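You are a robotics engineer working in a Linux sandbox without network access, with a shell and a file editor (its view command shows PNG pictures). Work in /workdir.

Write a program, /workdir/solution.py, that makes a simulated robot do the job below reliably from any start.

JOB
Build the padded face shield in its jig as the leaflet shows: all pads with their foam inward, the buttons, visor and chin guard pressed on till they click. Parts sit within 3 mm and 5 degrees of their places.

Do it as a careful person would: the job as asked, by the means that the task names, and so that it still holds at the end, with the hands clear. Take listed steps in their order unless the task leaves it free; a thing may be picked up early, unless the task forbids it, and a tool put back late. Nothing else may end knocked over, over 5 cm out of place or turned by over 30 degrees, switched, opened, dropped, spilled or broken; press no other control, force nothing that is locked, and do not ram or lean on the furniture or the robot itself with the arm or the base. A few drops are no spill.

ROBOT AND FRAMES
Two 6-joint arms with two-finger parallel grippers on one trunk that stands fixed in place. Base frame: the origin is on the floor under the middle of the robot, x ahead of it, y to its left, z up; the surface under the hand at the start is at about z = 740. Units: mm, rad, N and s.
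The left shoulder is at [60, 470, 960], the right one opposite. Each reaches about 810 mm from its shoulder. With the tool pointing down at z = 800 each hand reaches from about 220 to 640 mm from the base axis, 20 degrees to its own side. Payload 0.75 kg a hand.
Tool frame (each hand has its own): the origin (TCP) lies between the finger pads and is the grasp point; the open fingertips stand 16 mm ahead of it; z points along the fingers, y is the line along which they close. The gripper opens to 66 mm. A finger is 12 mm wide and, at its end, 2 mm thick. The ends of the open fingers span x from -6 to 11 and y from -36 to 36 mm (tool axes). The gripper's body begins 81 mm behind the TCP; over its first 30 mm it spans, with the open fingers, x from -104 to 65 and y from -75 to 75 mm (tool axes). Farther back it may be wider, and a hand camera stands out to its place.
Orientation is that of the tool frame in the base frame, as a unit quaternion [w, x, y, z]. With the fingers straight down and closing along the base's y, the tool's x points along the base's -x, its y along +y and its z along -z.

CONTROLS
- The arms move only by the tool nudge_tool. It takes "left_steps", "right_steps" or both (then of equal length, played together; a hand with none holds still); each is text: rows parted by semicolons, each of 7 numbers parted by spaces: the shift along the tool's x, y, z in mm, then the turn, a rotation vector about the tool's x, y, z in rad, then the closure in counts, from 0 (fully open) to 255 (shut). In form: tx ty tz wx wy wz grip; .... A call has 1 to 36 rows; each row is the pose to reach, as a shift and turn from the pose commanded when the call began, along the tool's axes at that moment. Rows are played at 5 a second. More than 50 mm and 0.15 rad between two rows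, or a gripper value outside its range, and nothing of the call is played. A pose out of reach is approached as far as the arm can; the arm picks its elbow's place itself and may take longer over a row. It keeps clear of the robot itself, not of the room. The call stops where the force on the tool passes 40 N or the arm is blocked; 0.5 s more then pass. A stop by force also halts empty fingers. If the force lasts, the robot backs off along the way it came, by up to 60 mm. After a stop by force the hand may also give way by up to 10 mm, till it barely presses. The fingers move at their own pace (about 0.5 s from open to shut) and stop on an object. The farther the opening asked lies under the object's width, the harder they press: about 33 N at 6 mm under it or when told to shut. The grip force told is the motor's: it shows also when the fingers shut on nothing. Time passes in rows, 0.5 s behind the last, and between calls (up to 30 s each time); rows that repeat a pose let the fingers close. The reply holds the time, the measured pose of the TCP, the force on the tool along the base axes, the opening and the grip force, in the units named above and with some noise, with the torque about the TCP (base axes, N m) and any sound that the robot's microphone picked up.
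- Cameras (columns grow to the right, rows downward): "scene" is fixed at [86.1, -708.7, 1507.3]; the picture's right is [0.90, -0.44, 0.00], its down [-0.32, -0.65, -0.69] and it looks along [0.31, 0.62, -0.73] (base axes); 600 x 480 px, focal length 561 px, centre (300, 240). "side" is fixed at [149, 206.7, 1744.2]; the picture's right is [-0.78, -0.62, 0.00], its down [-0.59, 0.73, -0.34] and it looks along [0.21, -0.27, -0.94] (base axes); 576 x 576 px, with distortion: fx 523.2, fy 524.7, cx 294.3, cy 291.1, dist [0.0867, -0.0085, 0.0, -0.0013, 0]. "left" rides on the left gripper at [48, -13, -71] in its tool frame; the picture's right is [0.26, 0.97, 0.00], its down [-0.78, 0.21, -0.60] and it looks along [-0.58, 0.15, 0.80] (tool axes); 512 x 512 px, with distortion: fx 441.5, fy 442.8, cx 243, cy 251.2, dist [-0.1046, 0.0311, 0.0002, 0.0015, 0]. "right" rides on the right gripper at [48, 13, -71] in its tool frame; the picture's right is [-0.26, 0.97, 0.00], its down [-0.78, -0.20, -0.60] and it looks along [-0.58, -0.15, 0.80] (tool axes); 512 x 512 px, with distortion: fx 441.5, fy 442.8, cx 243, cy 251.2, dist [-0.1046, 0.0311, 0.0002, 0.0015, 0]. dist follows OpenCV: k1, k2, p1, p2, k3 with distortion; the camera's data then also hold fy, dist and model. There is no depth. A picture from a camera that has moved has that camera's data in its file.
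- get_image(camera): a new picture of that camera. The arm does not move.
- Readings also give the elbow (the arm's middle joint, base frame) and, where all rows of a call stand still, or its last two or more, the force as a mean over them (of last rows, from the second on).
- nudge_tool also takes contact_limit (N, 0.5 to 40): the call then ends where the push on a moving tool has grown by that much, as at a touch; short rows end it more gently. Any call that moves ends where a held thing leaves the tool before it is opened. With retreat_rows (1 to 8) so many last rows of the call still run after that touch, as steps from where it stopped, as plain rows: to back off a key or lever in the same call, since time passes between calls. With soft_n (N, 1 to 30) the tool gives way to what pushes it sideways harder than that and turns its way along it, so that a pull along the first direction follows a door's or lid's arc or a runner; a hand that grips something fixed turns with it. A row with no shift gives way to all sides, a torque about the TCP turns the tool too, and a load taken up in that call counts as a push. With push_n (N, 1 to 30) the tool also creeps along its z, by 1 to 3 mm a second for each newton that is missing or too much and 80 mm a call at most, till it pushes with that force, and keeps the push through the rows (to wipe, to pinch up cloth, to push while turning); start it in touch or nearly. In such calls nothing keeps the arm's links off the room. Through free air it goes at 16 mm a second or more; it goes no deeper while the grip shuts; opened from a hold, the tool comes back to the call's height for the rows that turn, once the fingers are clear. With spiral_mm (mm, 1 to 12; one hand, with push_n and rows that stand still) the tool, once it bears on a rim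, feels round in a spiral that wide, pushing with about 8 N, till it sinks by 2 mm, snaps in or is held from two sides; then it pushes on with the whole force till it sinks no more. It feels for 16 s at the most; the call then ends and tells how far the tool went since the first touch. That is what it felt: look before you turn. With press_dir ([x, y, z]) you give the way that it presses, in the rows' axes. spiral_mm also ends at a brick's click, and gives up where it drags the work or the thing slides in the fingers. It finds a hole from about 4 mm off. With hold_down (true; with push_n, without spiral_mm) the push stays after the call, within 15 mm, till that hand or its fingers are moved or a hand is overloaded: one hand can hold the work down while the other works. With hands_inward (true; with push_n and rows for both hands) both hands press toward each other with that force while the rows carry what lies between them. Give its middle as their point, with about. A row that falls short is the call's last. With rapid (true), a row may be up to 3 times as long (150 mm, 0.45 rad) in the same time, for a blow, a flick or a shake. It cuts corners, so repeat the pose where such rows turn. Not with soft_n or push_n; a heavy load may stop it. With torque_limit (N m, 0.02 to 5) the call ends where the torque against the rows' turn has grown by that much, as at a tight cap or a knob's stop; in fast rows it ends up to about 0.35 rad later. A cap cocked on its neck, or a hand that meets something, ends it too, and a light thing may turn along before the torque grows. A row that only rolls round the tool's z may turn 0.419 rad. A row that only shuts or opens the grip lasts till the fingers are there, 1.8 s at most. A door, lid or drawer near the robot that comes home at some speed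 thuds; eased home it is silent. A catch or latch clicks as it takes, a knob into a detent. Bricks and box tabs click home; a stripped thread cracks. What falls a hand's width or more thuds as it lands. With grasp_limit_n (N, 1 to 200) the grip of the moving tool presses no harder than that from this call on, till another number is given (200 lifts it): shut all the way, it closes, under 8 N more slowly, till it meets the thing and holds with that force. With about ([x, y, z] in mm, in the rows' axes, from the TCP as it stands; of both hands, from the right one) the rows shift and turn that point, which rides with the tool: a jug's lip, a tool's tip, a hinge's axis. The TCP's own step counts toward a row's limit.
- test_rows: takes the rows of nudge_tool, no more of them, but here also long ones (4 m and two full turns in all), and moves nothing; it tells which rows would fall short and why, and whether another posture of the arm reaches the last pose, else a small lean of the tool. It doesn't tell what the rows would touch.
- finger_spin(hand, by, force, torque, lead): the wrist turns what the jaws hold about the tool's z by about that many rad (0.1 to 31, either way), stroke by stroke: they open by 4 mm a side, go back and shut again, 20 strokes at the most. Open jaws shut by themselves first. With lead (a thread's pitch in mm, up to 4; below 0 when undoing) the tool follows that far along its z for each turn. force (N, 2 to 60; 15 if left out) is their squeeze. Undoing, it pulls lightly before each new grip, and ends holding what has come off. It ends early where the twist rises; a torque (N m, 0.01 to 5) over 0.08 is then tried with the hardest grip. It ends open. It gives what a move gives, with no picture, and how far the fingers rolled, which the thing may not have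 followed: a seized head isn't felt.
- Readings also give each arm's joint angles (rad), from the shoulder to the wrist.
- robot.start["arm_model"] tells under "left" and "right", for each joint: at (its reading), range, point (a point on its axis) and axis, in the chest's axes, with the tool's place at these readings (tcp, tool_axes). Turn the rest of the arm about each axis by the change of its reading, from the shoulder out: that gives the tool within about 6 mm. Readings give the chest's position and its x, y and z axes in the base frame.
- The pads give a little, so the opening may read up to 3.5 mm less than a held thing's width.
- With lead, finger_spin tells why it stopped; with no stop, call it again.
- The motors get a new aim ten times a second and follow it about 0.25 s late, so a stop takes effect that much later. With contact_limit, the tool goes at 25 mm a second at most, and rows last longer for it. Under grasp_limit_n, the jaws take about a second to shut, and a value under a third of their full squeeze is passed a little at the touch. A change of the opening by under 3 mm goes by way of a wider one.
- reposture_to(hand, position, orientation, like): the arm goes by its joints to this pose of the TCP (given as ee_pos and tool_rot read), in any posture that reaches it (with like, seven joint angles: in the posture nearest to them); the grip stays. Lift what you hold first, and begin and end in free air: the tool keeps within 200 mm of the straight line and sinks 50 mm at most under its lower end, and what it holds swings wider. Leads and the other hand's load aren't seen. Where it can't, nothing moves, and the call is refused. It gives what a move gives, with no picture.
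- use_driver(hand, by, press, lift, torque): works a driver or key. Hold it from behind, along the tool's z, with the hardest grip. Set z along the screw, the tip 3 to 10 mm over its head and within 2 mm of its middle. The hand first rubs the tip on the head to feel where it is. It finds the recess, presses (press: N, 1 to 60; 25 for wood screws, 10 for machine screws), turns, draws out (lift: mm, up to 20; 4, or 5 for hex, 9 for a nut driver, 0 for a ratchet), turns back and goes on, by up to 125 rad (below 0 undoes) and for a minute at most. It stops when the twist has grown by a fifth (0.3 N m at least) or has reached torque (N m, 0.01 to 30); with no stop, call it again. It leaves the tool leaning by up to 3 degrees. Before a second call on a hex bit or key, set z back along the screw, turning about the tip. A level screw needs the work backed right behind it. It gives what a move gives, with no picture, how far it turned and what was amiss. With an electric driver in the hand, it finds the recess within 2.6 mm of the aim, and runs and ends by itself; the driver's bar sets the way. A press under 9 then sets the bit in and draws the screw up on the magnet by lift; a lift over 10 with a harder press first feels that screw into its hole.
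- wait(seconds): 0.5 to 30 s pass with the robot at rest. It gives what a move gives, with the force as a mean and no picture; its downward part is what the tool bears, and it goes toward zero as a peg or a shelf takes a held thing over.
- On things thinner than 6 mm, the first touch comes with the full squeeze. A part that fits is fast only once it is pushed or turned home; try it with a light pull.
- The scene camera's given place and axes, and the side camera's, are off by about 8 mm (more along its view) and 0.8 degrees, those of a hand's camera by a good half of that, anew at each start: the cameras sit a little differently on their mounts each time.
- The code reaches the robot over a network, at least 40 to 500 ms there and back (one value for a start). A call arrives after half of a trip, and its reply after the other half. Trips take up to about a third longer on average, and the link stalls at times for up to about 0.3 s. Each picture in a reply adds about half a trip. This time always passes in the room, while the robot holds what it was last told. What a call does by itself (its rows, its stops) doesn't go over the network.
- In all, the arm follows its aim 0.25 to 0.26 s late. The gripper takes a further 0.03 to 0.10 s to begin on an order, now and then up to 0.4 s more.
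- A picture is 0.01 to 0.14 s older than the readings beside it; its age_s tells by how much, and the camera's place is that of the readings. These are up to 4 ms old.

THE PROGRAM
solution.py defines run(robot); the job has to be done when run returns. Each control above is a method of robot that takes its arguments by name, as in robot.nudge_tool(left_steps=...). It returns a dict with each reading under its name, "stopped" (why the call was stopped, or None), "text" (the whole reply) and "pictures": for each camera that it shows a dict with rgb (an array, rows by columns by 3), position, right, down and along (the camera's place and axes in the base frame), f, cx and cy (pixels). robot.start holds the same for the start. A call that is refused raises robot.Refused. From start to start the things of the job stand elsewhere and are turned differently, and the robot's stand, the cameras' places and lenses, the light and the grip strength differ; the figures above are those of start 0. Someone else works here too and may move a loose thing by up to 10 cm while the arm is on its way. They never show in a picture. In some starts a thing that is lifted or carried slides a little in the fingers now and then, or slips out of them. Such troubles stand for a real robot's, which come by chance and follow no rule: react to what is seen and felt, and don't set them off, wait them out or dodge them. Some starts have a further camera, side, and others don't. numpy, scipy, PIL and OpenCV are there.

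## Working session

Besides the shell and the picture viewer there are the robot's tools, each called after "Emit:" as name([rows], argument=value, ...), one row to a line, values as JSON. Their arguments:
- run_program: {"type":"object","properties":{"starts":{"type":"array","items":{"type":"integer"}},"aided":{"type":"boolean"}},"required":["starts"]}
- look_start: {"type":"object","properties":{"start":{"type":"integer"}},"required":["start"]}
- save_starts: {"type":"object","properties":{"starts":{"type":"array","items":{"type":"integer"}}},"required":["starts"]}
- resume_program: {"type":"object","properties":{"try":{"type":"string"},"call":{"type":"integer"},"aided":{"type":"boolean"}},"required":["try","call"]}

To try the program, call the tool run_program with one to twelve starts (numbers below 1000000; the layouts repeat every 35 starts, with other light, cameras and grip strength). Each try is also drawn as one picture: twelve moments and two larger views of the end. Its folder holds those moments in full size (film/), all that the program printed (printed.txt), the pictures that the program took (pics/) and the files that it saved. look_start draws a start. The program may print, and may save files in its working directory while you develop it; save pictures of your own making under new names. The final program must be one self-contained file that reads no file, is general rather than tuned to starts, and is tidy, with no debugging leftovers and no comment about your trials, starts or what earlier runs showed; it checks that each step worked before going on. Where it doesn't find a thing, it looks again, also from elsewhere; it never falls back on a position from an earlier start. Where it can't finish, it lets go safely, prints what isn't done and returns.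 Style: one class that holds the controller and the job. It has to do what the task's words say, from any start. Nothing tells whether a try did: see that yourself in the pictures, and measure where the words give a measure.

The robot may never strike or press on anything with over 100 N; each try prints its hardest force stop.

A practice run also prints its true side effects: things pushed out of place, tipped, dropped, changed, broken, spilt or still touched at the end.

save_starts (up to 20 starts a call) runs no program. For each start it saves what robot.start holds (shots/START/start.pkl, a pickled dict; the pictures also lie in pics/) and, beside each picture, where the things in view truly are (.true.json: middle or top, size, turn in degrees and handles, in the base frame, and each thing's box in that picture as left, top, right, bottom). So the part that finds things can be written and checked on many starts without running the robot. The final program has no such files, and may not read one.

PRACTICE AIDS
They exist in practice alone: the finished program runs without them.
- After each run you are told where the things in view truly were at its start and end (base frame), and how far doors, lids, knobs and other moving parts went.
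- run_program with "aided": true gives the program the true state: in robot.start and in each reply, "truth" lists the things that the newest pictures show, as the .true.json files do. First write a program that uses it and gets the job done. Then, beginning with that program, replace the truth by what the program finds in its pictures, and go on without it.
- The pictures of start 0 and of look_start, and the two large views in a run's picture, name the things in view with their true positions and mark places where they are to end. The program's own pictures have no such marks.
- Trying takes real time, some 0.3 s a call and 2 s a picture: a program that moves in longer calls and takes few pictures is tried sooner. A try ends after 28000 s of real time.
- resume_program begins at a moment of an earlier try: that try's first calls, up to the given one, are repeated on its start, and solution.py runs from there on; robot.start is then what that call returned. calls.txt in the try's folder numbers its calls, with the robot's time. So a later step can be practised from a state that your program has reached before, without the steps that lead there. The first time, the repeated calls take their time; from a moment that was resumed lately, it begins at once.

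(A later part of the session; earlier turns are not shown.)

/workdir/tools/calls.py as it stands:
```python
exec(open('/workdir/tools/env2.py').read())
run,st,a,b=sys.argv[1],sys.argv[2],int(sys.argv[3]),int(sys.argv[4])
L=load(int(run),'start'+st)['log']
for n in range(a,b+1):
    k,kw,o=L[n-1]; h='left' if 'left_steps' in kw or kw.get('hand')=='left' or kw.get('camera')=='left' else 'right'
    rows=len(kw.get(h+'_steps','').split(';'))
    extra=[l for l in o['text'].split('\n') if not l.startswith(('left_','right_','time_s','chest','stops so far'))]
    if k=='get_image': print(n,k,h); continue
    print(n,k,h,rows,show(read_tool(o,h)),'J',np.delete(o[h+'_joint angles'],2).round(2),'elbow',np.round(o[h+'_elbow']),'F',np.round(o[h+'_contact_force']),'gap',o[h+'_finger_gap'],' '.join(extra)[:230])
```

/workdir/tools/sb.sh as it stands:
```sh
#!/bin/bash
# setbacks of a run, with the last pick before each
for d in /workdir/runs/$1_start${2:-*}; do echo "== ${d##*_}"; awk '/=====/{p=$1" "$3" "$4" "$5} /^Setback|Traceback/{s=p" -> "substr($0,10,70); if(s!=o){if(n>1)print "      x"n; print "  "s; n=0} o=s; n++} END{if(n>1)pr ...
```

```bash
cd /workdir && cat src/h_plan.py src/h_survey.py src/c_parts.py
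```

```text
    # ------------------------------------------------------------ choosing hand and grip

    def grip_costs(self, arm, thing, place, taking):
        """How awkward it is to take or leave a part at this place, with each of its grips.

        Gives the costs, infinite for what cannot be done, and the tool's poses in the part's frame.
        """
        grips = thing.kind.grips
        cloud = self.obstacles(arm, without=thing, arms=False)
        cloud = np.vstack([cloud, carry(place, thing.solid.cloud)])
        openings = grips.opening if taking else grips.width + RELEASES[0] - 1
        tools = grips.tools if taking else grips.tools[:grips.square]
        joints, costs = self.postures(arm, raised(place @ tools, APPROACH))
        costs = costs.max(0)
        costs[grips.square:] += grips.skew_cost
        for opening in np.unique(openings):
            some = np.isfinite(costs) & (openings == opening)
            if some.any():
                rooms = self.room(arm, joints[:, some].reshape(-1, 6), opening, cloud)
                fingers, bulk = (room.reshape(len(APPROACH), -1).min(0) for room in rooms)
                costs[some] += np.where((fingers > 0.5) & (bulk > 4),
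                                        2 / (fingers + 1e-9) + (12 / (bulk + 1e-9)) ** 2, np.inf)
        return costs.min(0) + grips.cost / 2, tools[costs.argmin(0), np.arange(len(openings))]

    def effort(self, thing, place, taking):
        """The cost of the best hand and grip at this place; high but finite where there is none."""
        return min(HOPELESS, *(self.grip_costs(arm, thing, place, taking)[0].min() for arm in self.arms))

    def plan(self, thing, start, end):
        """The best way to carry a part from one pose to another in one grip."""
        grips, plans = thing.kind.grips, []
        for arm in self.arms:
            taking, taken = self.grip_costs(arm, thing, start, True)
            leaving, left = self.grip_costs(arm, thing, end, False)
            best = np.argmin(taking + leaving + self.setbacks * self.chance.random(len(taking)))
            plans.append(Record(cost=(taking + leaving)[best], arm=arm, taken=taken[best],
                                held=grips.tools[0, best], width=grips.width[best],
                                opening=grips.opening[best],
                                spin=left[best] @ inverse(grips.tools[0, best])))
        return min(plans, key=lambda plan: plan.cost)

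    def destination(self, name, seat=None):
        """Where a part of this name, or the one in this seat, is to lie in the end."""
        if name == "jig":
            return self.where(self.named("jig")[0])
        seat = seat or next(seat for seat in self.seats if seat.name == name)
        return self.destination(seat.base) @ seat.place

    def best_cant(self, thing, seat):
        """The least cant with which a hand can put the part in its seat at ease."""
        return min(seat.cants, key=lambda cant: 15 * tilt(cant) + self.effort(
            thing, self.destination(seat.name, seat) @ cant, False))

    @contextlib.contextmanager
    def supposing(self, thing, place):
        """Plans are made meanwhile as if a loose thing stood at this place."""
        kept, thing.place = thing.place, place @ inverse(twist(self.state[thing.slot]))
        yield
        thing.place = kept

    def free_places(self, thing):
        """Poses on the bare table where a part may be set down, and how far other things are."""
        cells, bare = MAP[:, :, 0], np.pad(self.tops[1:-1, 1:-1] == TABLE, 1)
        spots = cells[::2, ::2][bare[::2, ::2] & (cells[::2, ::2, 0] < 660)]
        places = flat(*spots.T[..., None], np.arange(12) * np.pi / 6).reshape(-1, 4, 4)
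        places = places @ pose(-thing.solid.middles.mean(0) * (1, 1, 0))
        others = [carry(self.where(other), other.solid.cloud) for other in self.things
                  if other is not thing] + [carry(self.destination("jig"), PLATE_GRID)]
        points = carry(places, thinned(thing.solid.cloud * (1, 1, 0), 15))[..., :2]
        edge, gap = (cKDTree(thinned(cloud[:, :2], 5)).query(points)[0].min(1)
                     for cloud in (cells[~bare], np.vstack(others)))
        free = (edge > 29) & (gap > 29)
        return places[free], gap[free]

    def stopover(self, thing, end, penalty=None):
        """The best place to set a part down and take it anew on its way, and what that costs."""
        start, grips, (places, gaps) = self.where(thing), thing.kind.grips, self.free_places(thing)
        totals = (0.002 * norm(places[:, None, :3, 3] - [start[:3, 3], end[:3, 3]]).sum(1)
                  + (20 if penalty else 2) * np.maximum(1 - gaps / 200, 0) ** 2)
        for place, taking in ((start, True), (end, False)):
            legs = []
            for arm in self.arms:
                costs = self.grip_costs(arm, thing, place, taking)[0]
                some = np.argsort(costs)[:10]
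                tools = places[:, None, None] @ grips.tools[:grips.square:2, some]
                legs.append((self.postures(arm, tools)[1] + costs[some] + grips.cost[some] / 2).min((1, 2)))
            totals = totals + np.min(legs, 0)
        options = []
        for _ in range(40):
            if len(options) < 6 and np.isfinite(totals).any():
                place = places[np.argmin(totals)]
                totals[norm((places - place)[:, :2, ::3] * (80, 1)).max(1) < 50] = np.inf
                cost = self.plan(thing, start, place).cost + self.plan(thing, place, end).cost
                if np.isfinite(cost):
                    options.append((cost + (penalty(place) if penalty else 0), place))
        return min(options, key=lambda option: option[0], default=(np.inf, None))

    def clearing(self, thing, seat):
        """A move that has to come before this step, as a part and its new place, or None.

        The visor is tall. On the table it may bar the way to a part or a seat, and on the frame
        it may bar the way to the chin guard.
        """
        visor, guards = self.named("visor")[0], self.named("chin guard")
        if visor.base or thing is visor and not guards:
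            return None
        wanted, seated = guards[0] if thing is visor else thing, self.destination("visor")

        def effort(visor_place, place=self.where(wanted)):
            with self.supposing(visor, visor_place):
                return self.effort(wanted, place, True) + (
                    0 if thing is visor else self.effort(thing, self.over(seat), False))

        bearable = effort(shift(0, 0, 0)) + AWKWARD / 2
        if thing is visor and effort(seated) < bearable:
            return None
        if effort(self.where(visor)) > bearable:
            mover, place = visor, self.stopover(visor, seated, effort)[1]
        elif thing is visor:
            mover, place = wanted, self.stopover(wanted, self.destination(wanted.name),
                                                 lambda place: effort(seated, place))[1]
        else:
            return None
        return (mover, place) if place is not None and mover.stopovers < MOST_STOPOVERS else None

    # ------------------------------------------------------------ finding things

    def has_gone(self, arm, thing):
        """Whether the picture shows the ground where a thing which could not be tracked should be."""
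        paint, chart = PAINTS.index(thing.kind.paint), read_chart(arm.view, self.bodies(arm))
        own = draw([(thing.solid, inverse(self.eye(arm)) @ self.where(thing))]) == paint
        sight = own & chart.clear & (chart.expected == paint)
        bare = (chart.shows[WOOD] | chart.shows[BOARD]) & ~chart.shows[paint]
        if sight.sum() <= 0.3 * own.sum() or bare[sight].mean() < 0.25:
            return False
        return not self.refind(arm, thing, planar(3, 0.05)) and bare[sight].mean() > 0.45

    def add(self, arm, name, place, unseen):
        """Takes in a thing that was sighted, in the stead of an unseen one that it must be."""
        reach = 45 if len(self.named(name)) < self.kinds[name].count else np.inf
        gaps = [(norm((self.where(thing) - place)[:3, 3]), index)
                for index, thing in enumerate(unseen) if thing.name == name]
        if gaps and min(gaps)[0] < reach:
            self.forget(unseen.pop(min(gaps)[1]))
        if len(self.named(name)) < self.kinds[name].count:
            thing = self.new_thing(name, flat(*place[:2, 3], TABLE, heading(place)), planar(100, 0.5))
            if not self.track(arm, thing, search=SEARCH):
                self.forget(thing)

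    def scan(self, arm):
        """Takes a picture, forgets what has gone, finds what is new, and maps the free table."""
        things = sorted(self.things, key=lambda thing: -thing.kind.area)
        unseen = []
        for thing, seen in zip(things, self.look(arm, *things)):
            if not (seen or thing.fitted or thing.holder or thing.name == "jig"):
                if seen is False and self.has_gone(arm, thing):
                    self.forget(thing)
                else:
                    unseen.append(thing)
        for name, kind in self.kinds.items():
            if len(self.named(name)) < kind.count or name in (thing.name for thing in unseen):
                bodies = self.bodies(arm)
                for place, sure in sightings(arm.view, read_chart(arm.view, bodies), kind,
                                             self.eye(arm), bodies):
                    if sure:
                        self.add(arm, name, place, unseen)
                    else:
                        self.leads[name] = carry(place, kind.solid.middles).mean(0)[:2]
            if not self.named("jig"):
                return
        cells = np.clip(chart_cells(carry(inverse(self.eye(arm)), MAP)), 0, SIDE - 1)
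        free = read_chart(arm.view, self.bodies(arm)).free[cells[..., 0], cells[..., 1]]
        self.tops = np.minimum(self.tops, np.where(free, MAP[..., 2], np.inf).min(2))
        self.clutter = clutter_points(self.tops)

    def overlook(self, arm, target, distance):
        """Scans the table round a point, from a place where the camera has not been lately."""
        self.park(self.other(arm))
        joints, costs = self.viewpoints(arm, (*target, TABLE), distance * np.array([1, 1.15, 1.35]),
                                        (0.1, 0.35, 0.6))
        eyes = self.eye(arm, joints)
        costs = (costs + 6 * (np.pi - tilt(eyes)) ** 2 + 0.2 * norm(joints - arm.joints)
                 + 0.01 * norm(eyes[:, :3, 3] - (*target, TABLE)))
        for eye in arm.stations[-8:]:
            costs += 3 * np.exp(-(norm(eyes[:, :3, 3] - eye) / 120) ** 2)
        arm.opening = OPEN
        if any(self.travel(arm, self.tool(arm, joints[i])) for i in np.argsort(costs)[:4]):
            arm.stations.append(self.eye(arm)[:3, 3])
            self.scan(arm)
            if not arm.mounted:
                self.find_mount(arm)

    def nearer_arm(self, target):
        return self.arms[int(target[1] < 0)]

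    def missing(self):
        return [name for name, kind in self.kinds.items() if len(self.named(name)) < kind.count]

    def search(self, names):
        """Follows its leads, and looks the table over, till all things of these names are found."""
        near = next((self.leads[name] for name in names if name in self.leads), RASTER.mean(0))
        spots = list(RASTER[np.argsort(norm(RASTER - near))])
        for view in itertools.count():
            wanted = [name for name in self.missing() if name in names]
            if not (wanted and spots):
                return
            leads = [name for name in wanted if name in self.leads]
            target = self.leads.pop(leads[0]) if leads and view % 4 < 3 else spots.pop(0)
            self.overlook(self.nearer_arm(target), target, 360)

    def survey(self):
        """Finds the jig, learns on it how both arms are off, and finds the parts."""
        for arm in self.arms:
            if not arm.stations:
                self.find_mount(arm)
                self.reset_aim(arm)
        self.search(["jig"])
        require(self.named("jig"), "the jig is not found")
        middle = self.middle(self.named("jig")[0])
        for arm, spots in zip(self.arms, (QUARTERS[4:], QUARTERS[:4])):
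            for target, distance in [(middle, 380), (middle, 280)] + [(spot, 380) for spot in spots]:
                self.overlook(arm, target, distance)
        self.search(self.kinds)
        self.surveyed = True
# ---------------------------------------------------------------- the jig and the parts

PLATE = 8.0                       # thickness of the jig's plate
RADIUS = 96.4                     # of the frame's channel and the chin guard
PIN, BEND, BROW = np.array([(-68.0, 72.0), (33.9, 72.0), (76.0, 30.0)])
DIAGONAL = (BEND + BROW) / 2
STRAP_BACK = -37.9
CLIP_ROOF = 13.9                  # the height in a pad at which it rests on the band


def jig_solid():
    def guide(x, y, yaw):
        profile = ((0, 0), (0, 3.2), (2.8, 7.4), (8.7, 7.4), (8.7, 0))
        points = [(a, b, z) for a, z in profile for b in (-6.9, 6.9)]
        return carry(flat(x, y, PLATE, yaw), points)

    support = block((-115.4, 21.15, PLATE), (-99.7, 28.85, PLATE + 7.8), 1.3)
    return solid(2.0, lowest_edge=3.0, board=[block((-122.5, -110, 0), (122.5, 110, PLATE), 1.5)],
                 red=[guide(103.7, 0, 0)]
                 + mirrored([guide(-37.5, 74.5, np.pi / 2), guide(-77.9, 72, np.pi), support]))


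def nubs(middle, way, top):
    """The two stops on a band between which a pad sits."""
    return [bar(middle + side * 7.9 * unit(way), middle + side * 11.8 * unit(way), 3.3, top - 1,
                top + 2.8) for side in (-1, 1)]


def frame_solid():
    def strut(start, angle):
        return bar(start, (4 + 94.4 * np.cos(angle), 94.4 * np.sin(angle)), 3.6, 0, 8.1)

    half = [bar((-54.4, 72), BEND, 3.3, 0, 16), bar(PIN, (-52.4, 72), 3.3, 0, 7.8),
            bar(BEND, BROW, 3.3, 0, 16), *nubs(DIAGONAL, BROW - BEND, 16),
            *nubs(np.array([4.0, 72.0]), BEND - PIN, 16), strut(BEND, 1.177), strut(BROW, 0.394),
            lathe(PIN, ((6.5, 0), (7.3, 0.8), (7.3, 7), (6.5, 7.8))),
            lathe(PIN, ((2.8, 3), (2.8, 25.6), (1.6, 26.8)), 12),
            carry(flat(4, 0, 0, 1.221), block((RADIUS - 3.6, 1.35, 0), (RADIUS + 3.7, 4.2, 11.2)))]
    channel = [piece for radii, top in (((-3.6, -2.6), 17.3), ((2.4, 3.5), 13.4), ((-3, 3), 3))
               for piece in arc(np.add(radii, RADIUS), (0, top), 1.221, 10, 4)]
    brow = [bar(BROW * (1, -1), BROW, 3.3, 0, 16), *nubs(BROW * (1, 0), BROW * (0, 1), 16)]
    return solid(2.0, blue=mirrored(half) + brow + channel)


def strap_solid():
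    ring, bend = np.array([0.0, 72.0]), np.array([STRAP_BACK, 33.0])
    half = [bar(ring + 5 * unit(bend - ring), bend, 3.2, 0, 11.8), lathe(ring, ((7.3, 0), (7.3, 12)))]
    back = [bar(bend * (1, -1), bend, 3.2, 0, 11.8), *nubs(bend * (1, 0), ring, 11.8)]
    return solid(1.5, green=mirrored(half) + back)


def pad_solid(half_length, paint):
    """The clip's middle is the origin; the foam is on the +y side."""
    clip = [block((-6.8, -3.9, CLIP_ROOF), (6.8, 3.9, 17.6), 0.45),
            *mirrored([block((-6.8, 1.9, 4), (6.8, 3.9, 16))])]
    foam = [block((-half_length, 3.9, 0), (half_length, 14, 17), 2.05)]
    return solid(1.0, white=clip, **{paint: foam})


def button_solid():
    return solid(1.0, red=[lathe((0, 0), ((8.5, 0), (8.5, 12), (7.7, 12.8)), 40)])


def visor_solid():
    return solid(3.0, glass=arc((95.4, 96.6), (-0.3, 160.3), 1.222, 30, -RADIUS))


def guard_solid():
    return solid(1.5, orange=arc((RADIUS - 3.86, RADIUS + 3.86), (0, 14.9), 0.733, 6, -RADIUS))


def grips(spots, height, lowest, spins=(0,), skews=()):
    """Ways to hold a part. Spots: x, y, the yaw of the fingers' plane, the width, the opening, a cost.

    The fingers lean about their closing line, pass through the spot at this height and end just
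    above the lowest level. A round part may be held at any of the spins about its axis. A light
    part may be taken askew across its narrow side: the fingers turn it square as they close.
    """
    rows = np.array([(*spot, flip, lean) for spot in spots for flip in (0, np.pi)
                     for lean in np.radians(np.arange(-49, 50, 7))])
    x, y, yaw, width, opening, cost, flip, lean = rows.T
    beyond = (height - lowest - 5 * np.abs(np.sin(lean))) / np.cos(lean)
    tools = (flat(x, y, height, yaw + flip + np.array([*spins, *skews])[:, None])
             @ turn(1, np.pi + lean) @ shift(-3, 0, beyond - 16))
    return Record(tools=tools, square=len(spins), width=width, opening=opening,
                  cost=cost + (lean / 0.6) ** 2, skew_cost=np.where(width == width.min(), 5, np.inf))


def on_arc(angles, radius, width, opening):
    return [(radius * np.cos(a) - RADIUS, radius * np.sin(a), a + np.pi / 2, width, opening,
             3 * a * a)
            for a in angles]


def both_sides(spots):
    return spots + [(x, -y, -yaw, *rest) for x, y, yaw, *rest in spots]


def kind(body, paint, area, count=1, landmark=False, arched=False, in_view=0.8, **handling):
    """Area: about how much of its paint shows from above. Landmarks are tracked in every picture."""
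    return Record(solid=body, paint=paint, area=area, count=count, landmark=landmark, arched=arched,
                  in_view=in_view, **handling)


def pad_kind(half_length, paint, count):
    spots = [(0, 5, 0, 18, 30, 0), (0, 11.5, np.pi / 2, 2 * half_length, 2 * half_length + 12, 2)]
    return kind(pad_solid(half_length, paint), paint, 28 * half_length, count,
                grips=grips(spots, 11, 4, skews=(-0.3, 0.3)), keys=[(-7, 0, 3), (7, 0, 3)])


def part_kinds():
    """For each kind: its model, how it may be held, and the points that have to meet their places."""
    frame_spots = both_sides([(x, 72, 0, 3.3, 18, 1) for x in (-16, 4, 20)]
                             + [(*DIAGONAL, -np.pi / 4, 3.3, 14, 0)]) + [(76, 0, np.pi / 2, 3.3, 14, 0)]
    strap_spots = both_sides([(-20, 51.4, 0.8, 3.2, 18, 1), (STRAP_BACK, 0, np.pi / 2, 3.2, 18, 0)])[:3]
    return {
        "jig": kind(jig_solid(), "board", 45000, landmark=True, in_view=0.6),
        "frame": kind(frame_solid(), "blue", 4000, landmark=True, grips=grips(frame_spots, 10, 3),
                      keys=[(104, 0, 0), (-68, 72, 0), (-68, -72, 0)]),
        "strap": kind(strap_solid(), "green", 1400, landmark=True, in_view=0.9,
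                      grips=grips(strap_spots, 8, 2),
                      keys=[(0, 72, 0), (0, -72, 0), (STRAP_BACK, 0, 0)]),
        "button": kind(button_solid(), "red", 330, 2, keys=[(0, 0, 0)],
                       grips=grips([(0, 0, 0, 17, 30, 0)], 8, 2.5, np.arange(6) * np.pi / 6)),
        "wide pad": pad_kind(18, "black", 4),
        "temple pad": pad_kind(12, "yellow", 2),
        "visor": kind(visor_solid(), "glass", 11000, arched=True,
                      grips=grips(on_arc(np.linspace(-0.9, 0.9, 7), 96, 1.5, 22), 150, 141),
                      keys=[(0, 0, 0), (-63, 90, 0), (-63, -90, 0)]),
        "chin guard": kind(guard_solid(), "orange", 1900, arched=True, in_view=0.9,
                           grips=grips(on_arc(np.linspace(-0.61, 0.61, 6), 95.7, 7.7, 22), 9, 2.5),
                           keys=[(0, 0, 0), (-25, 64, 0), (-25, -64, 0)])}


def leaflet_steps():
    """Each part with what it sits on, and its pose there.

    Gate: the height above that pose at which it has to be in line to go on.
    Inside: the height below which it cannot be resting on the gate any more.
    Snap: the most force that a part which snaps on may be given.
    Rubs: how far it is pushed to and fro to find its place between two stops.
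    Cants: poses from which it falls into place when it is let go; they lengthen the arm's reach.
    """
    def seat(name, base, place, gate, snap=0, rubs=(), doubt=0.6, hover=18, play=2.2, cants=()):
        return Record(name=name, base=base, place=place, gate=gate, inside=min(gate - 3, 11.3),
                      snap=snap, rubs=rubs, doubt=doubt, hover=hover, play=play,
                      cants=[np.eye(4), *cants], part=None)

    def pad(name, base, band, middle, yaw):
        corners = {end: shift(6.8 * end, 0, CLIP_ROOF) for end in (-1, 1)}
        cants = [corner @ turn(1, end * angle) @ inverse(corner)
                 for end, corner in corners.items() for angle in (0.09, 0.18, 0.27)]
        return seat(name, base, flat(*middle, band - CLIP_ROOF, yaw), 9.9,
                    rubs=(2.5, -2.5, 4.5, -4.5, 6.5, -6.5, 0), cants=cants)

    return [seat("frame", "jig", shift(-1.5, 0, PLATE), 7.4, doubt=1.3),
            seat("strap", "frame", shift(PIN[0], 0, 7.8), 19, play=5),
            *[seat("button", "frame", shift(PIN[0], side * PIN[1], 19.8), 7, 13) for side in (1, -1)],
            pad("wide pad", "frame", 16, (BROW[0], 0), np.pi / 2),
            pad("wide pad", "frame", 16, DIAGONAL, 3 * np.pi / 4),
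            pad("wide pad", "frame", 16, DIAGONAL * (1, -1), np.pi / 4),
            pad("wide pad", "strap", 11.8, (STRAP_BACK, 0), -np.pi / 2),
            pad("temple pad", "frame", 16, (4, 72), np.pi),
            pad("temple pad", "frame", 16, (4, -72), 0),
            seat("visor", "frame", shift(4 + RADIUS, 0, 3), 14.3, 16, hover=43),
            seat("chin guard", "visor", shift(0, 0, 152), 8, 16)]
```

```bash
cd /workdir && cat src/a_head.py src/d_arm.py src/f_find.py; cat tools/dev.py | head -80; cat tools/x11.py
```

```text
"""Builds the padded face shield in its jig with two arms and their hand cameras.

The arms are soft and their readings are off, so everything is measured in pictures: models of the
parts are fitted to the edges that the hand cameras see, and one Kalman filter holds the errors of
the arms and cameras together with the poses of the parts.  Lengths are in mm, angles in rad.
"""

import contextlib
import functools
import itertools
from types import SimpleNamespace as Record

import cv2
import numpy as np
from scipy import ndimage
from scipy.spatial import ConvexHull, cKDTree
from scipy.spatial.transform import Rotation

TABLE = 740.0


# ---------------------------------------------------------------- poses (4 x 4, single or stacked)

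def pose(position=(0, 0, 0), axes=np.eye(3)):
    stack = np.broadcast_shapes(np.shape(position)[:-1], np.shape(axes)[:-2])
    matrix = np.zeros(stack + (4, 4))
    matrix[..., :3, :3], matrix[..., :3, 3], matrix[..., 3, 3] = axes, position, 1
    return matrix


def shift(x, y, z):
    return pose(np.stack(np.broadcast_arrays(x, y, z), -1))


def turn(axis, angle):
    """A pure turn about axis 0, 1 or 2."""
    i, j = (axis + 1) % 3, (axis + 2) % 3
    matrix = np.tile(np.eye(4), np.shape(angle) + (1, 1))
    matrix[..., i, i] = matrix[..., j, j] = np.cos(angle)
    matrix[..., j, i], matrix[..., i, j] = np.sin(angle), -np.sin(angle)
    return matrix


def flat(x, y, z=0.0, yaw=0.0):
    return shift(x, y, z) @ turn(2, yaw)


def inverse(matrix):
    axes = np.swapaxes(matrix[..., :3, :3], -1, -2)
    return pose(-(axes @ matrix[..., :3, 3:])[..., 0], axes)


def twist(vector):
    """The pose given by a shift and a rotation vector."""
    vector = np.array(vector, float)
    axes = Rotation.from_rotvec(vector[..., 3:].reshape(-1, 3)).as_matrix()
    return pose(vector[..., :3], axes.reshape(vector.shape[:-1] + (3, 3)))


def untwist(matrix):
    turns = Rotation.from_matrix(matrix[..., :3, :3].reshape(-1, 3, 3)).as_rotvec()
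    return np.concatenate([matrix[..., :3, 3], turns.reshape(matrix.shape[:-2] + (3,))], -1)


def adjoint(matrix):
    """Takes a small twist about this pose to the frame that the pose is given in."""
    axes = matrix[:3, :3]
    return np.block([[axes, np.cross(matrix[:3, 3], axes.T).T], [np.zeros((3, 3)), axes]])


def carry(matrix, points):
    """Rows of points, moved by a pose."""
    axes = np.swapaxes(matrix[..., :3, :3], -1, -2)
    return np.asarray(points, float) @ axes + matrix[..., None, :3, 3]


def heading(matrix):
    return np.arctan2(matrix[..., 1, 0], matrix[..., 0, 0])


def tilt(matrix):
    return np.arccos(np.clip(matrix[..., 2, 2], -1, 1))


def norm(vector):
    return np.linalg.norm(vector, axis=-1)


def unit(vector):
    return vector / (norm(vector)[..., None] + 1e-12)


def dot(a, b):
    return np.einsum("...i,...i", a, b)


def grid(*axes):
    return np.stack(np.meshgrid(*axes, indexing="ij"), -1)


# ---------------------------------------------------------------- the arms

UPPER_ARM, FOREARM, HAND = np.array([60.0, 0.0, 300.0]), 300.0, 200.0
FULL_REACH = 601.0                # of the wrist from the shoulder
FINGERTIPS = shift(3, 0, 13)      # where the fingers bear on a part, in the tool frame
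CLOSURES = ((0, 10, 19, 35, 50, 66), (255, 220, 180, 120, 60, 0))   # opening against counts
OPEN, SHUT = 66.0, 0.0
SHELF = (183.0, 833.0)            # x and z of the front edge of the robot's body
PEDESTAL = (1155.0, 0.42)         # height of the tip, and slope, of a cone round an arm's foot
JOINT_LIMITS = np.array([3.05, 1.22, 2.9, 3.05, 2.19, 3.05])
STIFFNESS = np.array([200, 330, 300, 30, 45, 15]) * 1000.0          # N mm per rad

# What the filter holds for an arm, and how far each entry may be off.
OFFSETS, SAG, BASE, FLANGE, DRIFT, MOUNT = (slice(a, b) for a, b in itertools.pairwise(
    (0, 6, 9, 15, 21, 27, 33)))
DRIFT_SPREAD = np.repeat((0.7, 0.004), 3)
ARM_SPREAD = np.r_[[0.04] * 6, [0.012] * 3, np.repeat((3, 0.006, 1.5, 0.01), 3), DRIFT_SPREAD,
                   3.2, 3.2, 6.5, [0.005] * 3]


def shoulder(side):
    """Side is -1 for the left arm and 1 for the right."""
    return np.array([60.0, -470.0 * side, 960.0])


def forward(side, joints):
    """The poses of the forearm (at the wrist) and of the tool."""
    waist, lift, elbow, roll, pitch, spin = np.moveaxis(joints, -1, 0)
    forearm = (pose(shoulder(side)) @ turn(2, side * waist) @ turn(1, lift) @ pose(UPPER_ARM)
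               @ turn(1, elbow) @ shift(0, 0, FOREARM))
    wrist = turn(2, side * roll) @ turn(1, pitch) @ turn(2, side * spin)
    return forearm, forearm @ wrist @ shift(0, 0, HAND)


def wrist_from_shoulder(side, tools):
    return tools[..., :3, 3] - HAND * tools[..., :3, 2] - shoulder(side)


def backward(side, tools):
    """The joints for tool poses; one out of reach is approached as far as it can be."""
    wrist = wrist_from_shoulder(side, tools)
    far, upper = np.clip(norm(wrist), 60, FULL_REACH), norm(UPPER_ARM)
    crook = np.arctan2(UPPER_ARM[0], UPPER_ARM[2])
    waist = np.arctan2(wrist[..., 1], wrist[..., 0])
    lift = (np.arctan2(norm(wrist[..., :2]), wrist[..., 2]) - crook
            - np.arccos((upper ** 2 + far ** 2 - FOREARM ** 2) / (2 * upper * far)))
    elbow = crook + np.arccos((far ** 2 - upper ** 2 - FOREARM ** 2) / (2 * upper * FOREARM))
    rest = inverse(turn(2, waist) @ turn(1, lift + elbow)) @ tools
    return np.stack([side * waist, lift, elbow, side * np.arctan2(rest[..., 1, 2], rest[..., 0, 2]),
                     tilt(rest), side * np.arctan2(rest[..., 2, 1], -rest[..., 2, 0])], -1)


def levers(joints):
    """How hard the arm's own weight turns each joint."""
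    lift, elbow, pitch = joints[..., 1], joints[..., 2], joints[..., 4]
    hand = np.sin(lift + elbow + pitch)
    fore = np.sin(lift + elbow) + 0.4 * hand
    return np.stack([np.sin(lift + 0.2) + 0.7 * fore, fore, hand], -1) @ np.eye(6)[[1, 2, 4]]


def joint_errors(errors, joints):
    """How far the true joints lie from their readings: offsets, and sag under the arm's weight."""
    return errors[..., OFFSETS] + errors[..., SAG] @ np.eye(6)[[1, 2, 4]] * levers(joints)


def droop(joints):
    """How far each joint would rest from its aim if it had no friction."""
    hanging = np.sin(joints[1] + joints[2]) * np.sin(joints[3]) * np.sin(joints[4])
    return np.array([0, 2 + 14 * levers(joints)[1], 8, -10 * hanging, 0, 0]) / 1000


def stiction(joints):
    """How far short of that friction lets each joint stop."""
    return np.array([2.8, 3.3 + 9.8 * abs(levers(joints)[1]), 7, 2, 3.4, 2]) / 1000


def aim_for(joints, change):
    """The aim that turns the joints by this much, against their friction and the arm's weight."""
    band = stiction(joints + change)
    share = np.interp(abs(change) / band, (0, 0.016, 0.075, 0.2, 0.6, 2), (0, 0.48, 0.68, 0.8, 0.92, 1))
    return joints + change + np.sign(change) * share * band - droop(joints + change)


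def give(side, joints, force):
    """How far beyond their places the joints must aim for the fingertips to exert this force."""
    tips = (forward(side, joints + 1e-4 * np.eye(7, 6, -1))[1] @ FINGERTIPS)[:, :3, 3]
    return (tips[1:] - tips[0]) / 1e-4 @ force / STIFFNESS


def strain(side, tools, joints):
    """How awkward each posture is; infinite where the arm should not go."""
    far = norm(wrist_from_shoulder(side, tools))
    waist, lift, elbow, roll, pitch, spin = np.moveaxis(joints, -1, 0)
    allowed = ((far < 598) & (abs(waist) < 1.9) & (lift > -1.5) & (lift < 1.215) & (elbow < 2.7)
               & (abs(roll) < 1.6) & (pitch > 0.3) & (pitch < 2.1) & (abs(spin) < 2.92))
    cost = ((np.maximum(far - 560, 0) / 32) ** 2 + (np.maximum(0.8 - pitch, 0) / 0.4) ** 2
            + (np.maximum(lift - 1.13, 0) / 0.035) ** 2 + (roll / 1.5) ** 2
            + (np.maximum(abs(spin) - 2.6, 0) / 0.3) ** 2)
    return np.where(allowed, cost, np.inf)


def room_to_body(side, tools):
    """How far the hand stays from the robot's own body, which the arm would not come nearer to."""
    points, (tip, slope) = carry(tools, HAND_CLOUD), PEDESTAL
    cone = norm((points - shoulder(side))[..., :2]) - slope * (tip - points[..., 2].clip(SHELF[1]))
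    return np.minimum((points[..., ::2] - SHELF).max(-1) + 8, cone).min(-1)


def finger_pieces(opening, margin=0.0):
    """The two fingers, each a wedge."""
    sections = ((16, (-1.85 - margin, 8.15 + margin), (0, 1.6 + margin / 2)),
                (-60, (-28.1 - margin, 23.6 + margin), (7, 33.85 + margin)))
    return mirrored([np.array([(x, opening / 2 + y, z) for z, xs, ys in sections
                               for x in xs for y in ys])])


@functools.lru_cache(maxsize=None)
def fingers_solid(opening):
    return solid(1.5, finger=finger_pieces(opening))


@functools.lru_cache(maxsize=None)
def finger_shapes(opening):
    return [convex(piece) for piece in finger_pieces(opening, 1.5)]


HAND_SHAPES = [convex(block(*corners)) for corners in (
    ((-104, -35, -111), (65, 35, -81)), ((-35, -75, -111), (40, 75, -62)),
    ((38, -28, -81), (60, 28, -62)), ((-60, -50, -230), (45, 50, -111)))]
FOREARM_SHAPE = convex(block((-35, -45, -FOREARM), (35, 45, 20)))
HAND_CLOUD = np.vstack([hull_edges(shape.corners, 20)[:, 0]
                        for shape in HAND_SHAPES + finger_shapes(OPEN)])
HAND_SOLID = solid(50, finger=[shape.corners for shape in HAND_SHAPES])
FOREARM_SOLID = solid(50, finger=[FOREARM_SHAPE.corners])
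FOREARM_CLOUD = hull_edges(FOREARM_SHAPE.corners, 25)[:, 0]


# ---------------------------------------------------------------- finding things in pictures

# The tones in which each paint may show, less the tone of the table's wood.
TONE_RANGES = {"wood": ((-0.25, -0.3, -0.2), (0.15, 0.2, 0.15)),
               "board": ((-0.3, 0.14, -0.01), (-0.07, 0.5, 0.3)),
               "blue": ((-3, 0.5, -1), (0.3, 2, 0)),
               "green": ((-3, -1.5, -0.5), (-0.22, 0.14, 0.02)),
               "red": ((0.3, -0.6, -0.7), (2, 0.45, -0.03)),
               "yellow": ((-0.2, -2.5, -0.25), (0.15, -0.28, 0.15)),
               "orange": ((0.15, -2.5, -0.4), (0.62, 0.15, 0)),
               "black": ((-0.35, 0, -0.7), (0.1, 0.5, -0.17)),
               "white": ((-0.3, 0.1, -0.05), (-0.06, 0.5, 0.3)),
               "glass": ((-0.28, -0.05, -0.16), (-0.07, 0.35, -0.01))}
PITCH, SIDE = 0.0045, 300         # a chart is a picture drawn anew on a square grid of rays
SEARCH = np.diag(np.square((3, 3, 3, 0.04, 0.04, 0.06)))    # how far a match in it may be off
ZONE = (170, -660), (830, 540)    # the corners of the part of the table that is searched


def chart_rays(low=(0, 0), high=(SIDE, SIDE)):
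    return rays((grid(*map(np.arange, low, high)) - SIDE / 2) * PITCH)


def chart_cells(points):
    """Where points of the camera's frame fall in its chart."""
    return np.round(points[..., :2] / np.maximum(points[..., 2:], 30) / PITCH + SIDE / 2).astype(int)


def widened(mask, cells):
    return cv2.dilate(mask.astype("u1"), np.ones((2 * cells + 1,) * 2, "u1")) > 0


def draw(bodies, low=(0, 0), high=(SIDE, SIDE)):
    """The paint that should show in each cell of a part of the chart."""
    ways = chart_rays(low, high)
    return cast(bodies, ways.reshape(-1, 3))[1].reshape(ways.shape[:2])


def read_chart(view, bodies):
    """Where each paint may show, which cells the robot hides, and what the known bodies explain."""
    xy, inside = project(view, 100 * chart_rays())
    inside[[0, -1]] = inside[:, [0, -1]] = False
    seen = sample(view.tones, pixels(view, xy))
    expected = draw(bodies)
    woody = inside & (expected == WOOD) & (abs(seen - TONES[WOOD]) < (0.17, 0.28, 0.25)).all(-1)
    if woody.mean() > 0.05:
        view.wood = np.median(seen[woody], 0)
    seen = seen - view.wood
    clear = inside & ~widened(expected == FINGER, 3)
    shows = {PAINTS.index(paint): clear & ((seen > low) & (seen < high)).all(-1)
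             for paint, (low, high) in TONE_RANGES.items()}
    shows[WOOD] &= ~(shows[BOARD] | shows[BLACK] | shows[GLASS] & ~widened(expected == GLASS, 4))
    explained = shows[WOOD] | clear & widened((expected != WOOD) & (expected != GLASS), 4)
    specks = cv2.medianBlur(explained.astype("u1"), 5) == 0
    return Record(shows=shows, clear=clear, expected=expected, explained=explained,
                  free=widened(~widened(specks, 7), 6))


def on_level(eye, cells, height):
    """Where the rays through cells of the chart meet a level."""
    ways = rays((np.array(cells) - SIDE / 2) * PITCH) @ eye[:3, :3].T
    return eye[:3, 3] + ways * (height - eye[2, 3]) / np.minimum(ways[..., 2:], -0.1)


def match(evidence, body, eye, place):
    """Shifts a resting body to where it agrees best with the evidence for its paints."""
    seen = inverse(eye) @ place
    corners = chart_cells(carry(seen, body.hull.corners))
    low, high = corners.min(0), corners.max(0) + 1
    paints, reach = draw([(body, seen)], low, high), (high - low).max() // 2
    size, middle = (high - low + 2 * reach)[::-1], (low + high - 1)[::-1] / 2
    scores = sum(cv2.matchTemplate(cv2.getRectSubPix(evidence[paint], size.tolist(), middle.tolist()),
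                                   (paints == paint).astype("f4"), cv2.TM_CCORR)
                 / np.sqrt((paints == paint).sum() + 1) for paint in set(body.paints))
    moved = np.array(np.unravel_index(scores.argmax(), scores.shape)) - reach
    ends = on_level(eye, middle[::-1] + np.outer((0, 1), moved), carry(place, body.middles)[:, 2].mean())
    return scores.max(), pose(ends[1] - ends[0]) @ place


def best_match(evidence, body, eye, middle):
    """The pose of a body that rests near this point and agrees best with the evidence."""
    centre = pose(body.middles.mean(0) * (1, 1, 0))
    places = flat(*middle, TABLE, np.arange(18) * np.pi / 9) @ inverse(centre)
    for kept, angle in ((4, 0.12), (2, 0.04), (1, 0)):
        best = sorted((match(evidence, body, eye, place) for place in places), key=lambda m: -m[0])
        places = [place @ centre @ turn(2, change) @ inverse(centre)
                  for _, place in best[:kept] for change in (-angle, 0, angle)]
    return places[0]


def blobs(chart, mask, kind, eye):
    """The patches of a mask that lie on the table, free of clutter, and are about a thing's size."""
    _, labels, stats, middles = cv2.connectedComponentsWithStats(cv2.medianBlur(mask.astype("u1"), 3))
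    middles = on_level(eye, middles[:, ::-1], TABLE + kind.solid.middles[:, 2].mean())
    sizes = stats[:, cv2.CC_STAT_AREA] * (norm(middles - eye[:3, 3]) * PITCH) ** 2 / kind.area
    inside = ((middles[:, :2] > ZONE[0]) & (middles[:, :2] < ZONE[1])).all(1)
    for label in np.flatnonzero((inside & (sizes > 0.25) & (sizes < 4))[1:]) + 1:
        blob = labels == label
        ring = widened(blob, 7) & ~widened(blob, 3) & chart.clear
        if chart.explained[ring].sum() > 0.5 * ring.sum():
            yield blob, middles[label, :2]


def sightings(view, chart, kind, eye, others):
    """Poses at which the picture shows things of a kind where none was expected.

    With each comes whether enough of the thing is seen to be sure of it.
    """
    body, paint = kind.solid, PAINTS.index(kind.paint)
    evidence = {p: ((chart.clear & ~widened(chart.expected == p, 3)) * (2 * chart.shows[p] - 1)
                    ).astype("f4") for p in set(body.paints)}
    taken = np.zeros((SIDE, SIDE), bool)
    for blob, middle in blobs(chart, evidence[paint] > 0, kind, eye):
        if taken[blob].any():
            continue
        place = best_match(evidence, body, eye, middle)
        found = fit(view, body, inverse(eye) @ place, SEARCH, others)
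        if found and found.good:
            place = place @ twist(found.twist)
            shown = draw([(body, inverse(eye) @ place)])
            own, whole = shown == paint, widened(shown != WOOD, 2)
            if (evidence[paint][own] > 0).sum() > 0.55 * chart.clear[own].sum() and whole[blob].mean() > 0.7:
                taken |= whole
                yield place, found.share > 0.75 and chart.clear[own].mean() > kind.in_view


# ---------------------------------------------------------------- the map of what else stands there

MAP = grid(np.arange(190, 950, 15), np.arange(-700, 560, 15), TABLE + np.arange(0, 281, 20))
ROOF = grid(np.arange(210, 900, 25), np.arange(-690, 520, 25), [TABLE + 165]).reshape(-1, 3)


def clutter_points(tops):
    """Points on whatever may stand on the table, from the levels above which it was seen to be free.

    Things are taken to rise from their near edge no more steeply than the leaflet, which leans back.
    """
    tops = ndimage.grey_closing(ndimage.grey_opening(tops, 2), 3)
    rows = np.arange(len(tops))[:, None]
    behind = rows - np.maximum.accumulate(np.where(tops == TABLE, rows, -1))
    tops = np.minimum(tops, TABLE + np.where(behind > rows, 0, 10 + 26 * behind))
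    lowest = ndimage.grey_erosion(tops, 3)
    levels = MAP[..., 2]
    return MAP[(levels > TABLE) & (levels <= tops[..., None]) & (levels > lowest[..., None] - 20)]


import pickle,time
np.set_printoptions(linewidth=220,suppress=True,precision=2)
NAMES={'shield frame':('frame',90,(-14.45,0)),'back strap':('strap',90,(16,0)),'strap button':('button',0,(0,0)),'wide pad':('wide pad',180,(0,-5)),'temple pad':('temple pad',180,(0,-5)),'shield visor':('visor',90,(31.7,0)),'chin guard':('chin guard',90,(11.5,0))}
def from_truth(t):
    n,a,(x,y)=NAMES[t['name']]; c=t['centre']
    return n,flat(c[0],c[1],c[2]-t['size'][2]/2,np.radians(t['yaw']+a))@shift(x,y,0)
def show(P): 
    return '(%.1f %.1f %.1f | %.1f %.1f yaw %.1f)'%(*P[:3,3],*np.degrees([np.arcsin(P[2,1]),-np.arcsin(P[2,0]),heading(P)]))
LAST=[0,0]; fit0=fit
def fit(view,body,expected,spread,others,*a):
    LAST[:]=expected,spread; return fit0(view,body,expected,spread,others,*a)
class Tap:
    """robot wrapper that logs"""
    def __init__(s,r): s.r=r; s.start=r.start; s.Refused=r.Refused; s.log=[]; s.n=0; s.truth={}
    def __getattr__(s,k):
        f=getattr(s.r,k)
        def g(**kw):
            o=f(**kw); s.n+=1; s.last=o
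            s.log.append((k,kw,{a:b for a,b in o.items() if a!='pictures'}))
            extra=[l for l in o['text'].split('\n') if not l.startswith(('left','right','time_s','chest','stops so far'))]
            if k!='get_image' and (o['stopped'] or extra): print('   #%d'%s.n,k,o['stopped'],extra)
            return o
        return g
class Dev(ShieldBuilder):
    verbose=1
    def __init__(s,robot):
        s.steps=[]; s.np=0; s.marks=[]; s.pics=[]; s.fits=[]; tap=Tap(robot)
        if len(robot.start.get('pictures',{}))<3:
            rows=';'.join(['0 0 -30 0 0 0 %d'%150]+['0 0 -60 0 0 0 0']*3)
            st=dict(robot.nudge_tool(left_steps=rows,right_steps=rows)); st=dict(robot.wait(seconds=1)); st['pictures']={}; T={}
            for h in ('left','right','scene'):
                r=robot.get_image(camera=h); st['pictures'][h]=r['pictures'][h]; T.update({(t['name'],tuple(t['centre'])):t for t in r.get('truth',[])})
            st['truth']=list(T.values()); tap.start=st; s.np=3; s.pics=[None]*3
        super().__init__(tap)
    def seed(s,jig):
        s.jig=s.new_thing('jig',jig,planar(4,0.01)); s.seats=leaflet_steps()
        for t in s.robot.start['truth']:
            if t['name'] in NAMES:
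                n,P=from_truth(t); s.new_thing(n,P,planar(2,0.03))
        for seat in s.seats:
            seat.done=False
            if not s.named(seat.base): continue
            seat.on=s.named(seat.base)[0]
            for t in s.named(seat.name):
                if norm(t.place[:3,3]-(s.where(seat.on)@seat.place)[:3,3])<12 and not t.base:
                    s.anchor(t,seat.place,base=seat.on); s.loosen(t,planar(0.7,0.01)); t.fitted=seat.done=True
        for t in s.things:
            if not t.base: t.place[2,3]=TABLE
        print('seeded',[(t.name,t.fitted) for t in s.things])
    def say(s,*a): print('   #%d'%s.robot.n,*a)
    def status(s,tag,thing,seat=None):
        seat=seat or s.open_seat()
        if not (seat and hasattr(seat,'on') and thing in s.things): return
        a=thing.holder; sp=s.relation(thing,seat.on)[1]
        F=[o for k,kw,o in s.robot.log[-4:] if k!='get_image']
        print('      %-8s #%d'%(tag,s.robot.n),show(inverse(s.over(seat))@s.where(thing)),'doubt %.2f sdz %.1f'%(sideways_doubt(thing.kind.keys,sp),sp[2,2]**.5),*(('F',np.array(F[-1][a.name+'_contact_force']),'gap',a.gap) if a and F else ()))
    def pick(s,thing,plan):
        seat=s.open_seat(); lean=np.degrees(np.pi-tilt(plan.held))
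        s.say('=====',thing.name,plan.arm.name,'cost %.1f'%plan.cost,'w',plan.width,'lean %.0f'%lean,'cant %.0f'%np.degrees(tilt(seat.spin)),'skew %.0f'%np.degrees(heading(plan.taken@inverse(plan.held))),s.middle(thing).round())
        P=s.where(thing); super().pick(thing,plan)
        s.say('picked',untwist(inverse(plan.held)@s.hold(thing))[:3].round(1),'gap',plan.arm.gap)
    def stopover(s,thing,end,*a):
        c,p=super().stopover(thing,end,*a); s.say('stopover %.1f'%c,thing.name,p is not None and p[:2,3].round()); return c,p
    def line_up(s,thing,seat):
        s.status('lineup',thing)
        try: super().line_up(thing,seat)
        finally: s.status('hover',thing)
    def lower(s,thing,place,floor,most):
        s.status('gate',thing); super().lower(thing,place,floor,most)
        if floor>0 and not s.is_in(thing,s.open_seat()): s.status('stuck',thing)
    def let_go(s,thing,base=None):
        if base: s.status('pressed',thing)
        super().let_go(thing,base)
    def verify(s,arm,thing,seat):
        n=s.np; ok=super().verify(arm,thing,seat); s.status('end%d'%(s.np-n),thing); return ok
    def refind(s,arm,thing,*a):
        P=s.where(thing); f=super().refind(arm,thing,*a); s.say('refind',thing.name,arm.name,f,show(inverse(P)@s.where(thing)) if f else ''); return f
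    def forget(s,t): s.say('forget',t.name,s.middle(t)); super().forget(t)
    def new_thing(s,name,place,spread): s.say('new',name,show(place)); return super().new_thing(name,place,spread)
    def snap(s,arm):
import sys,traceback
def run(robot):
    out=sys.stdout; sys.stdout=open('trace.txt','w',buffering=1); t0=time.process_time(); b=None
    try:
        b=Dev(robot); b.verbose=1; b.build()
    except Exception: traceback.print_exc(file=sys.stdout)
    finally:
        sys.stdout.close(); sys.stdout=out
        if b: b.save()
    L=open('trace.txt').read().split('\n')
    print('calls',b.robot.n,'pics',b.np,'cpu %.0f'%(time.process_time()-t0),'setbacks',sum(l.startswith('Setback') for l in L),'stuck',sum(' stuck ' in l for l in L),L[-2][:150])
```

```bash
cd /workdir && python3 tools/calls.py 033 102 249 264 | cut -c1-260; tools/sb.sh 033 102 | cut -c1-200 | head -30
```

```text
249 get_image left
250 get_image right
251 nudge_tool right 18 (363.9 75.1 950.3 | 15.2 30.4 yaw 166.6) J [ 1.2   0.74  0.92 -0.51  1.12  1.49] elbow [ 148. -241. 1142.] F [ 2.  8. -5.] gap 65.5 right hand out of reach, approached as far as the arm can: row 3 (row 3: the arm would meet the other ar
252 nudge_tool left 2 (484.6 73.5 829.6 | 5.0 3.5 yaw 83.5) J [ 0.75  0.88  0.94 -0.    1.21 -0.93] elbow [ 257.  286. 1104.] F [ 2. -1. -7.] gap 27.3 left joints allow a turn about the tool's z of: [2.094, -3.84]
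253 nudge_tool right 3 (364.2 75.9 968.1 | 16.6 30.7 yaw 165.8) J [ 1.2   0.72  0.91 -0.51  1.13  1.49] elbow [ 147. -244. 1147.] F [ 3.  7. -4.] gap 65.5 right hand out of reach, approached as far as the arm can: row 2 (row 2: the arm would meet the other arm
254 nudge_tool left 2 (484.4 73.6 849.9 | 5.0 3.5 yaw 83.5) J [ 0.75  0.86  0.92 -0.    1.26 -0.93] elbow [ 254.  288. 1111.] F [ 1. -0. -7.] gap 27.3 left joints allow a turn about the tool's z of: [2.094, -3.84]
255 nudge_tool right 3 (364.7 76.3 992.2 | 18.1 31.0 yaw 164.7) J [ 1.2   0.7   0.88 -0.5   1.15  1.48] elbow [ 145. -248. 1152.] F [ 6. 19.  1.] gap 65.5 right hand out of reach, approached as far as the arm can: row 2 (row 2: the arm would meet the other arm
256 nudge_tool left 2 (483.7 74.1 869.6 | 5.0 3.5 yaw 83.5) J [ 0.75  0.84  0.9  -0.    1.3  -0.93] elbow [ 252.  291. 1117.] F [ 1. -1. -8.] gap 27.3 left joints allow a turn about the tool's z of: [2.094, -3.84]
257 nudge_tool right 2 (366.1 77.9 1020.7 | 19.0 31.3 yaw 164.0) J [ 1.2   0.7   0.78 -0.49  1.22  1.44] elbow [ 146. -248. 1152.] F [ 1.  3. -5.] gap 65.5 right joints allow a turn about the tool's z of: [0.0, -2.094]
258 reposture_to right 1 (364.5 77.2 1016.0 | 18.5 30.9 yaw 164.5) J [ 1.2   0.7   0.8  -0.49  1.21  1.44] elbow [ 146. -248. 1152.] F [-1. -4.  0.] gap 65.5 
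259 nudge_tool right 18 (315.8 -440.9 1125.3 | -3.1 0.4 yaw 177.5) J [ 0.16 -0.31  1.68 -0.06  1.78  0.19] elbow [  25. -476. 1264.] F [8. 0. 3.] gap 65.5 right joints allow a turn about the tool's z of: [2.793, -3.142]
260 nudge_tool right 3 (290.0 -454.5 1051.5 | -1.7 -2.2 yaw 178.4) J [ 0.09 -0.4   2.   -0.03  1.58  0.12] elbow [  -1. -475. 1260.] F [8. 2. 4.] gap 65.5 right joints allow a turn about the tool's z of: [2.793, -3.142]
261 nudge_tool left 9 (224.2 30.9 957.9 | -4.3 -38.4 yaw 38.9) J [ 1.42  0.7   0.99 -0.53  1.87 -1.06] elbow [  96.  233. 1150.] F [  3. -20.  -2.] gap 66.1 left joints allow a turn about the tool's z of: [1.92, -4.014]
262 get_image left
263 nudge_tool left 18 (246.0 42.6 831.5 | 9.2 -0.6 yaw 149.9) J [ 1.21  0.62  1.44 -0.13  1.19  0.74] elbow [ 138.  262. 1170.] F [  6. -13.  -5.] gap 40.0 left joints allow a turn about the tool's z of: [3.665, -2.269]
264 nudge_tool left 8 (252.7 52.8 798.2 | -1.6 -2.7 yaw -153.8) J [1.12 0.58 1.64 0.06 0.9  1.54] elbow [ 154.  277. 1178.] F [  6. -12.  -5.] gap 40.0 left joints allow a turn about the tool's z of: [4.538, -1.396]
== start102
  #211 wide pad left -> the right arm was stopped: out of reach.
      x3
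  #326 wide pad right -> the wide pad is not where it was.
  #326 wide pad right -> things are not where they were.
```

```bash
cd /workdir && tools/sb.sh 033 103 | cut -c1-200 | head -40; cat tools/calls.py; sed -n 80,120p tools/dev.py
```

```text
== start103
  #541 temple pad left -> the temple pad is not home.
  #605 temple pad left -> the temple pad is not home.
exec(open('/workdir/tools/env2.py').read())
run,st,a,b=sys.argv[1],sys.argv[2],int(sys.argv[3]),int(sys.argv[4])
L=load(int(run),'start'+st)['log']
for n in range(a,b+1):
    k,kw,o=L[n-1]; h='left' if 'left_steps' in kw or kw.get('hand')=='left' or kw.get('camera')=='left' else 'right'
    rows=len(kw.get(h+'_steps','').split(';'))
    extra=[l for l in o['text'].split('\n') if not l.startswith(('left_','right_','time_s','chest','stops so far'))]
    if k=='get_image': print(n,k,h); continue
    print(n,k,h,rows,show(read_tool(o,h)),'J',np.delete(o[h+'_joint angles'],2).round(2),'elbow',np.round(o[h+'_elbow']),'F',np.round(o[h+'_contact_force']),'gap',o[h+'_finger_gap'],' '.join(extra)[:230])
    def snap(s,arm):
        s.flush(); super().snap(arm); s.np+=1
        s.cur=arm.view; s.marks=[]; s.curname='o%03d_%s'%(s.np,arm.name[0])
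        s.pics.append(dict(hand=arm.name,joints=[a.joints for a in s.arms],gaps=[a.gap for a in s.arms],n=s.robot.n))
        if s.verbose: print(' pic',s.curname,'#%d'%s.robot.n,show(s.tool(arm)),'gap',arm.gap)
    cur=None
    def flush(s):
        if s.cur is None: return
        im=cv2.resize((255*(s.cur.rgb/255)**0.75).astype(np.uint8)[...,::-1],None,fx=2,fy=2,interpolation=cv2.INTER_CUBIC)
        for f in s.marks:
            for u in pixels(s.cur,f.line.xy): cv2.circle(im,tuple(((u+0.5)*2-0.5).round().astype(int).tolist()),1,(255,0,255) if f.good else (255,255,0),-1)
        cv2.imwrite(s.curname+'.jpg',im[::-1,::-1],[cv2.IMWRITE_JPEG_QUALITY,88]); s.cur=None
    def measure(s,arm,body,wp,others,*a,**kw):
        nm=lambda body:next((k for k,v in s.kinds.items() if v.solid is body),None) or ('hand' if body is HAND_SOLID else 'forearm' if body is FOREARM_SOLID else ('fingers',round(2*min(abs(body.pieces[0][:,1])),1)))
        f=super().measure(arm,body,wp,others,*a,**kw); name=nm(body)
        if f:
            s.fits.append(dict(pic=s.np,name=name,expected=LAST[0],spread=LAST[1],others=[(nm(b),p) for b,p in others],after=inverse(s.eye(arm))@wp(s.state),eye=s.eye(arm),twist=f.twist,good=f.good,share=f.share,count=f.count,surprise=f.surprise))
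            s.marks.append(f)
            if s.verbose: print('    ',name,'ok ' if f.good else 'BAD','share %.2f n %d surprise %.1f'%(f.share,f.count,f.surprise),f.twist[:3].round(1),np.degrees(f.twist[3:]).round(1))
        return f
    def step(s,arm,change,push=0.0):
        q=arm.joints; a0=arm.aim; o=super().step(arm,change,push)
        if arm.load and s.verbose: s.status('push %d'%push,arm.load)
        s.steps.append((arm.name,q,change,arm.aim,arm.joints,push,a0,s.robot.n))
        return o
    def settle(s,arm,goal,keys,*a,**kw):
        n=s.robot.n; e=super().settle(arm,goal,keys,*a,**kw)
        if s.verbose: print('   settle %d calls, left %.2f'%(s.robot.n-n,e),(carry(s.tool(arm),keys)-carry(goal,keys)).mean(0))
        return e
    def save(s):
        s.flush(); pickle.dump(dict(start={k:v for k,v in s.robot.start.items() if k!='pictures'},log=s.robot.log,steps=s.steps,pics=s.pics,fits=s.fits,state=s.state),open('log.pkl','wb'))
    def view_pose(s,arm,target,dist,yaw,pitch):
        T=turn(2,yaw)@turn(1,np.pi+pitch); C=T@arm.camera
        T[:3,3]=np.array(target)-C[:3,3]-C[:3,2]*dist; return T
```

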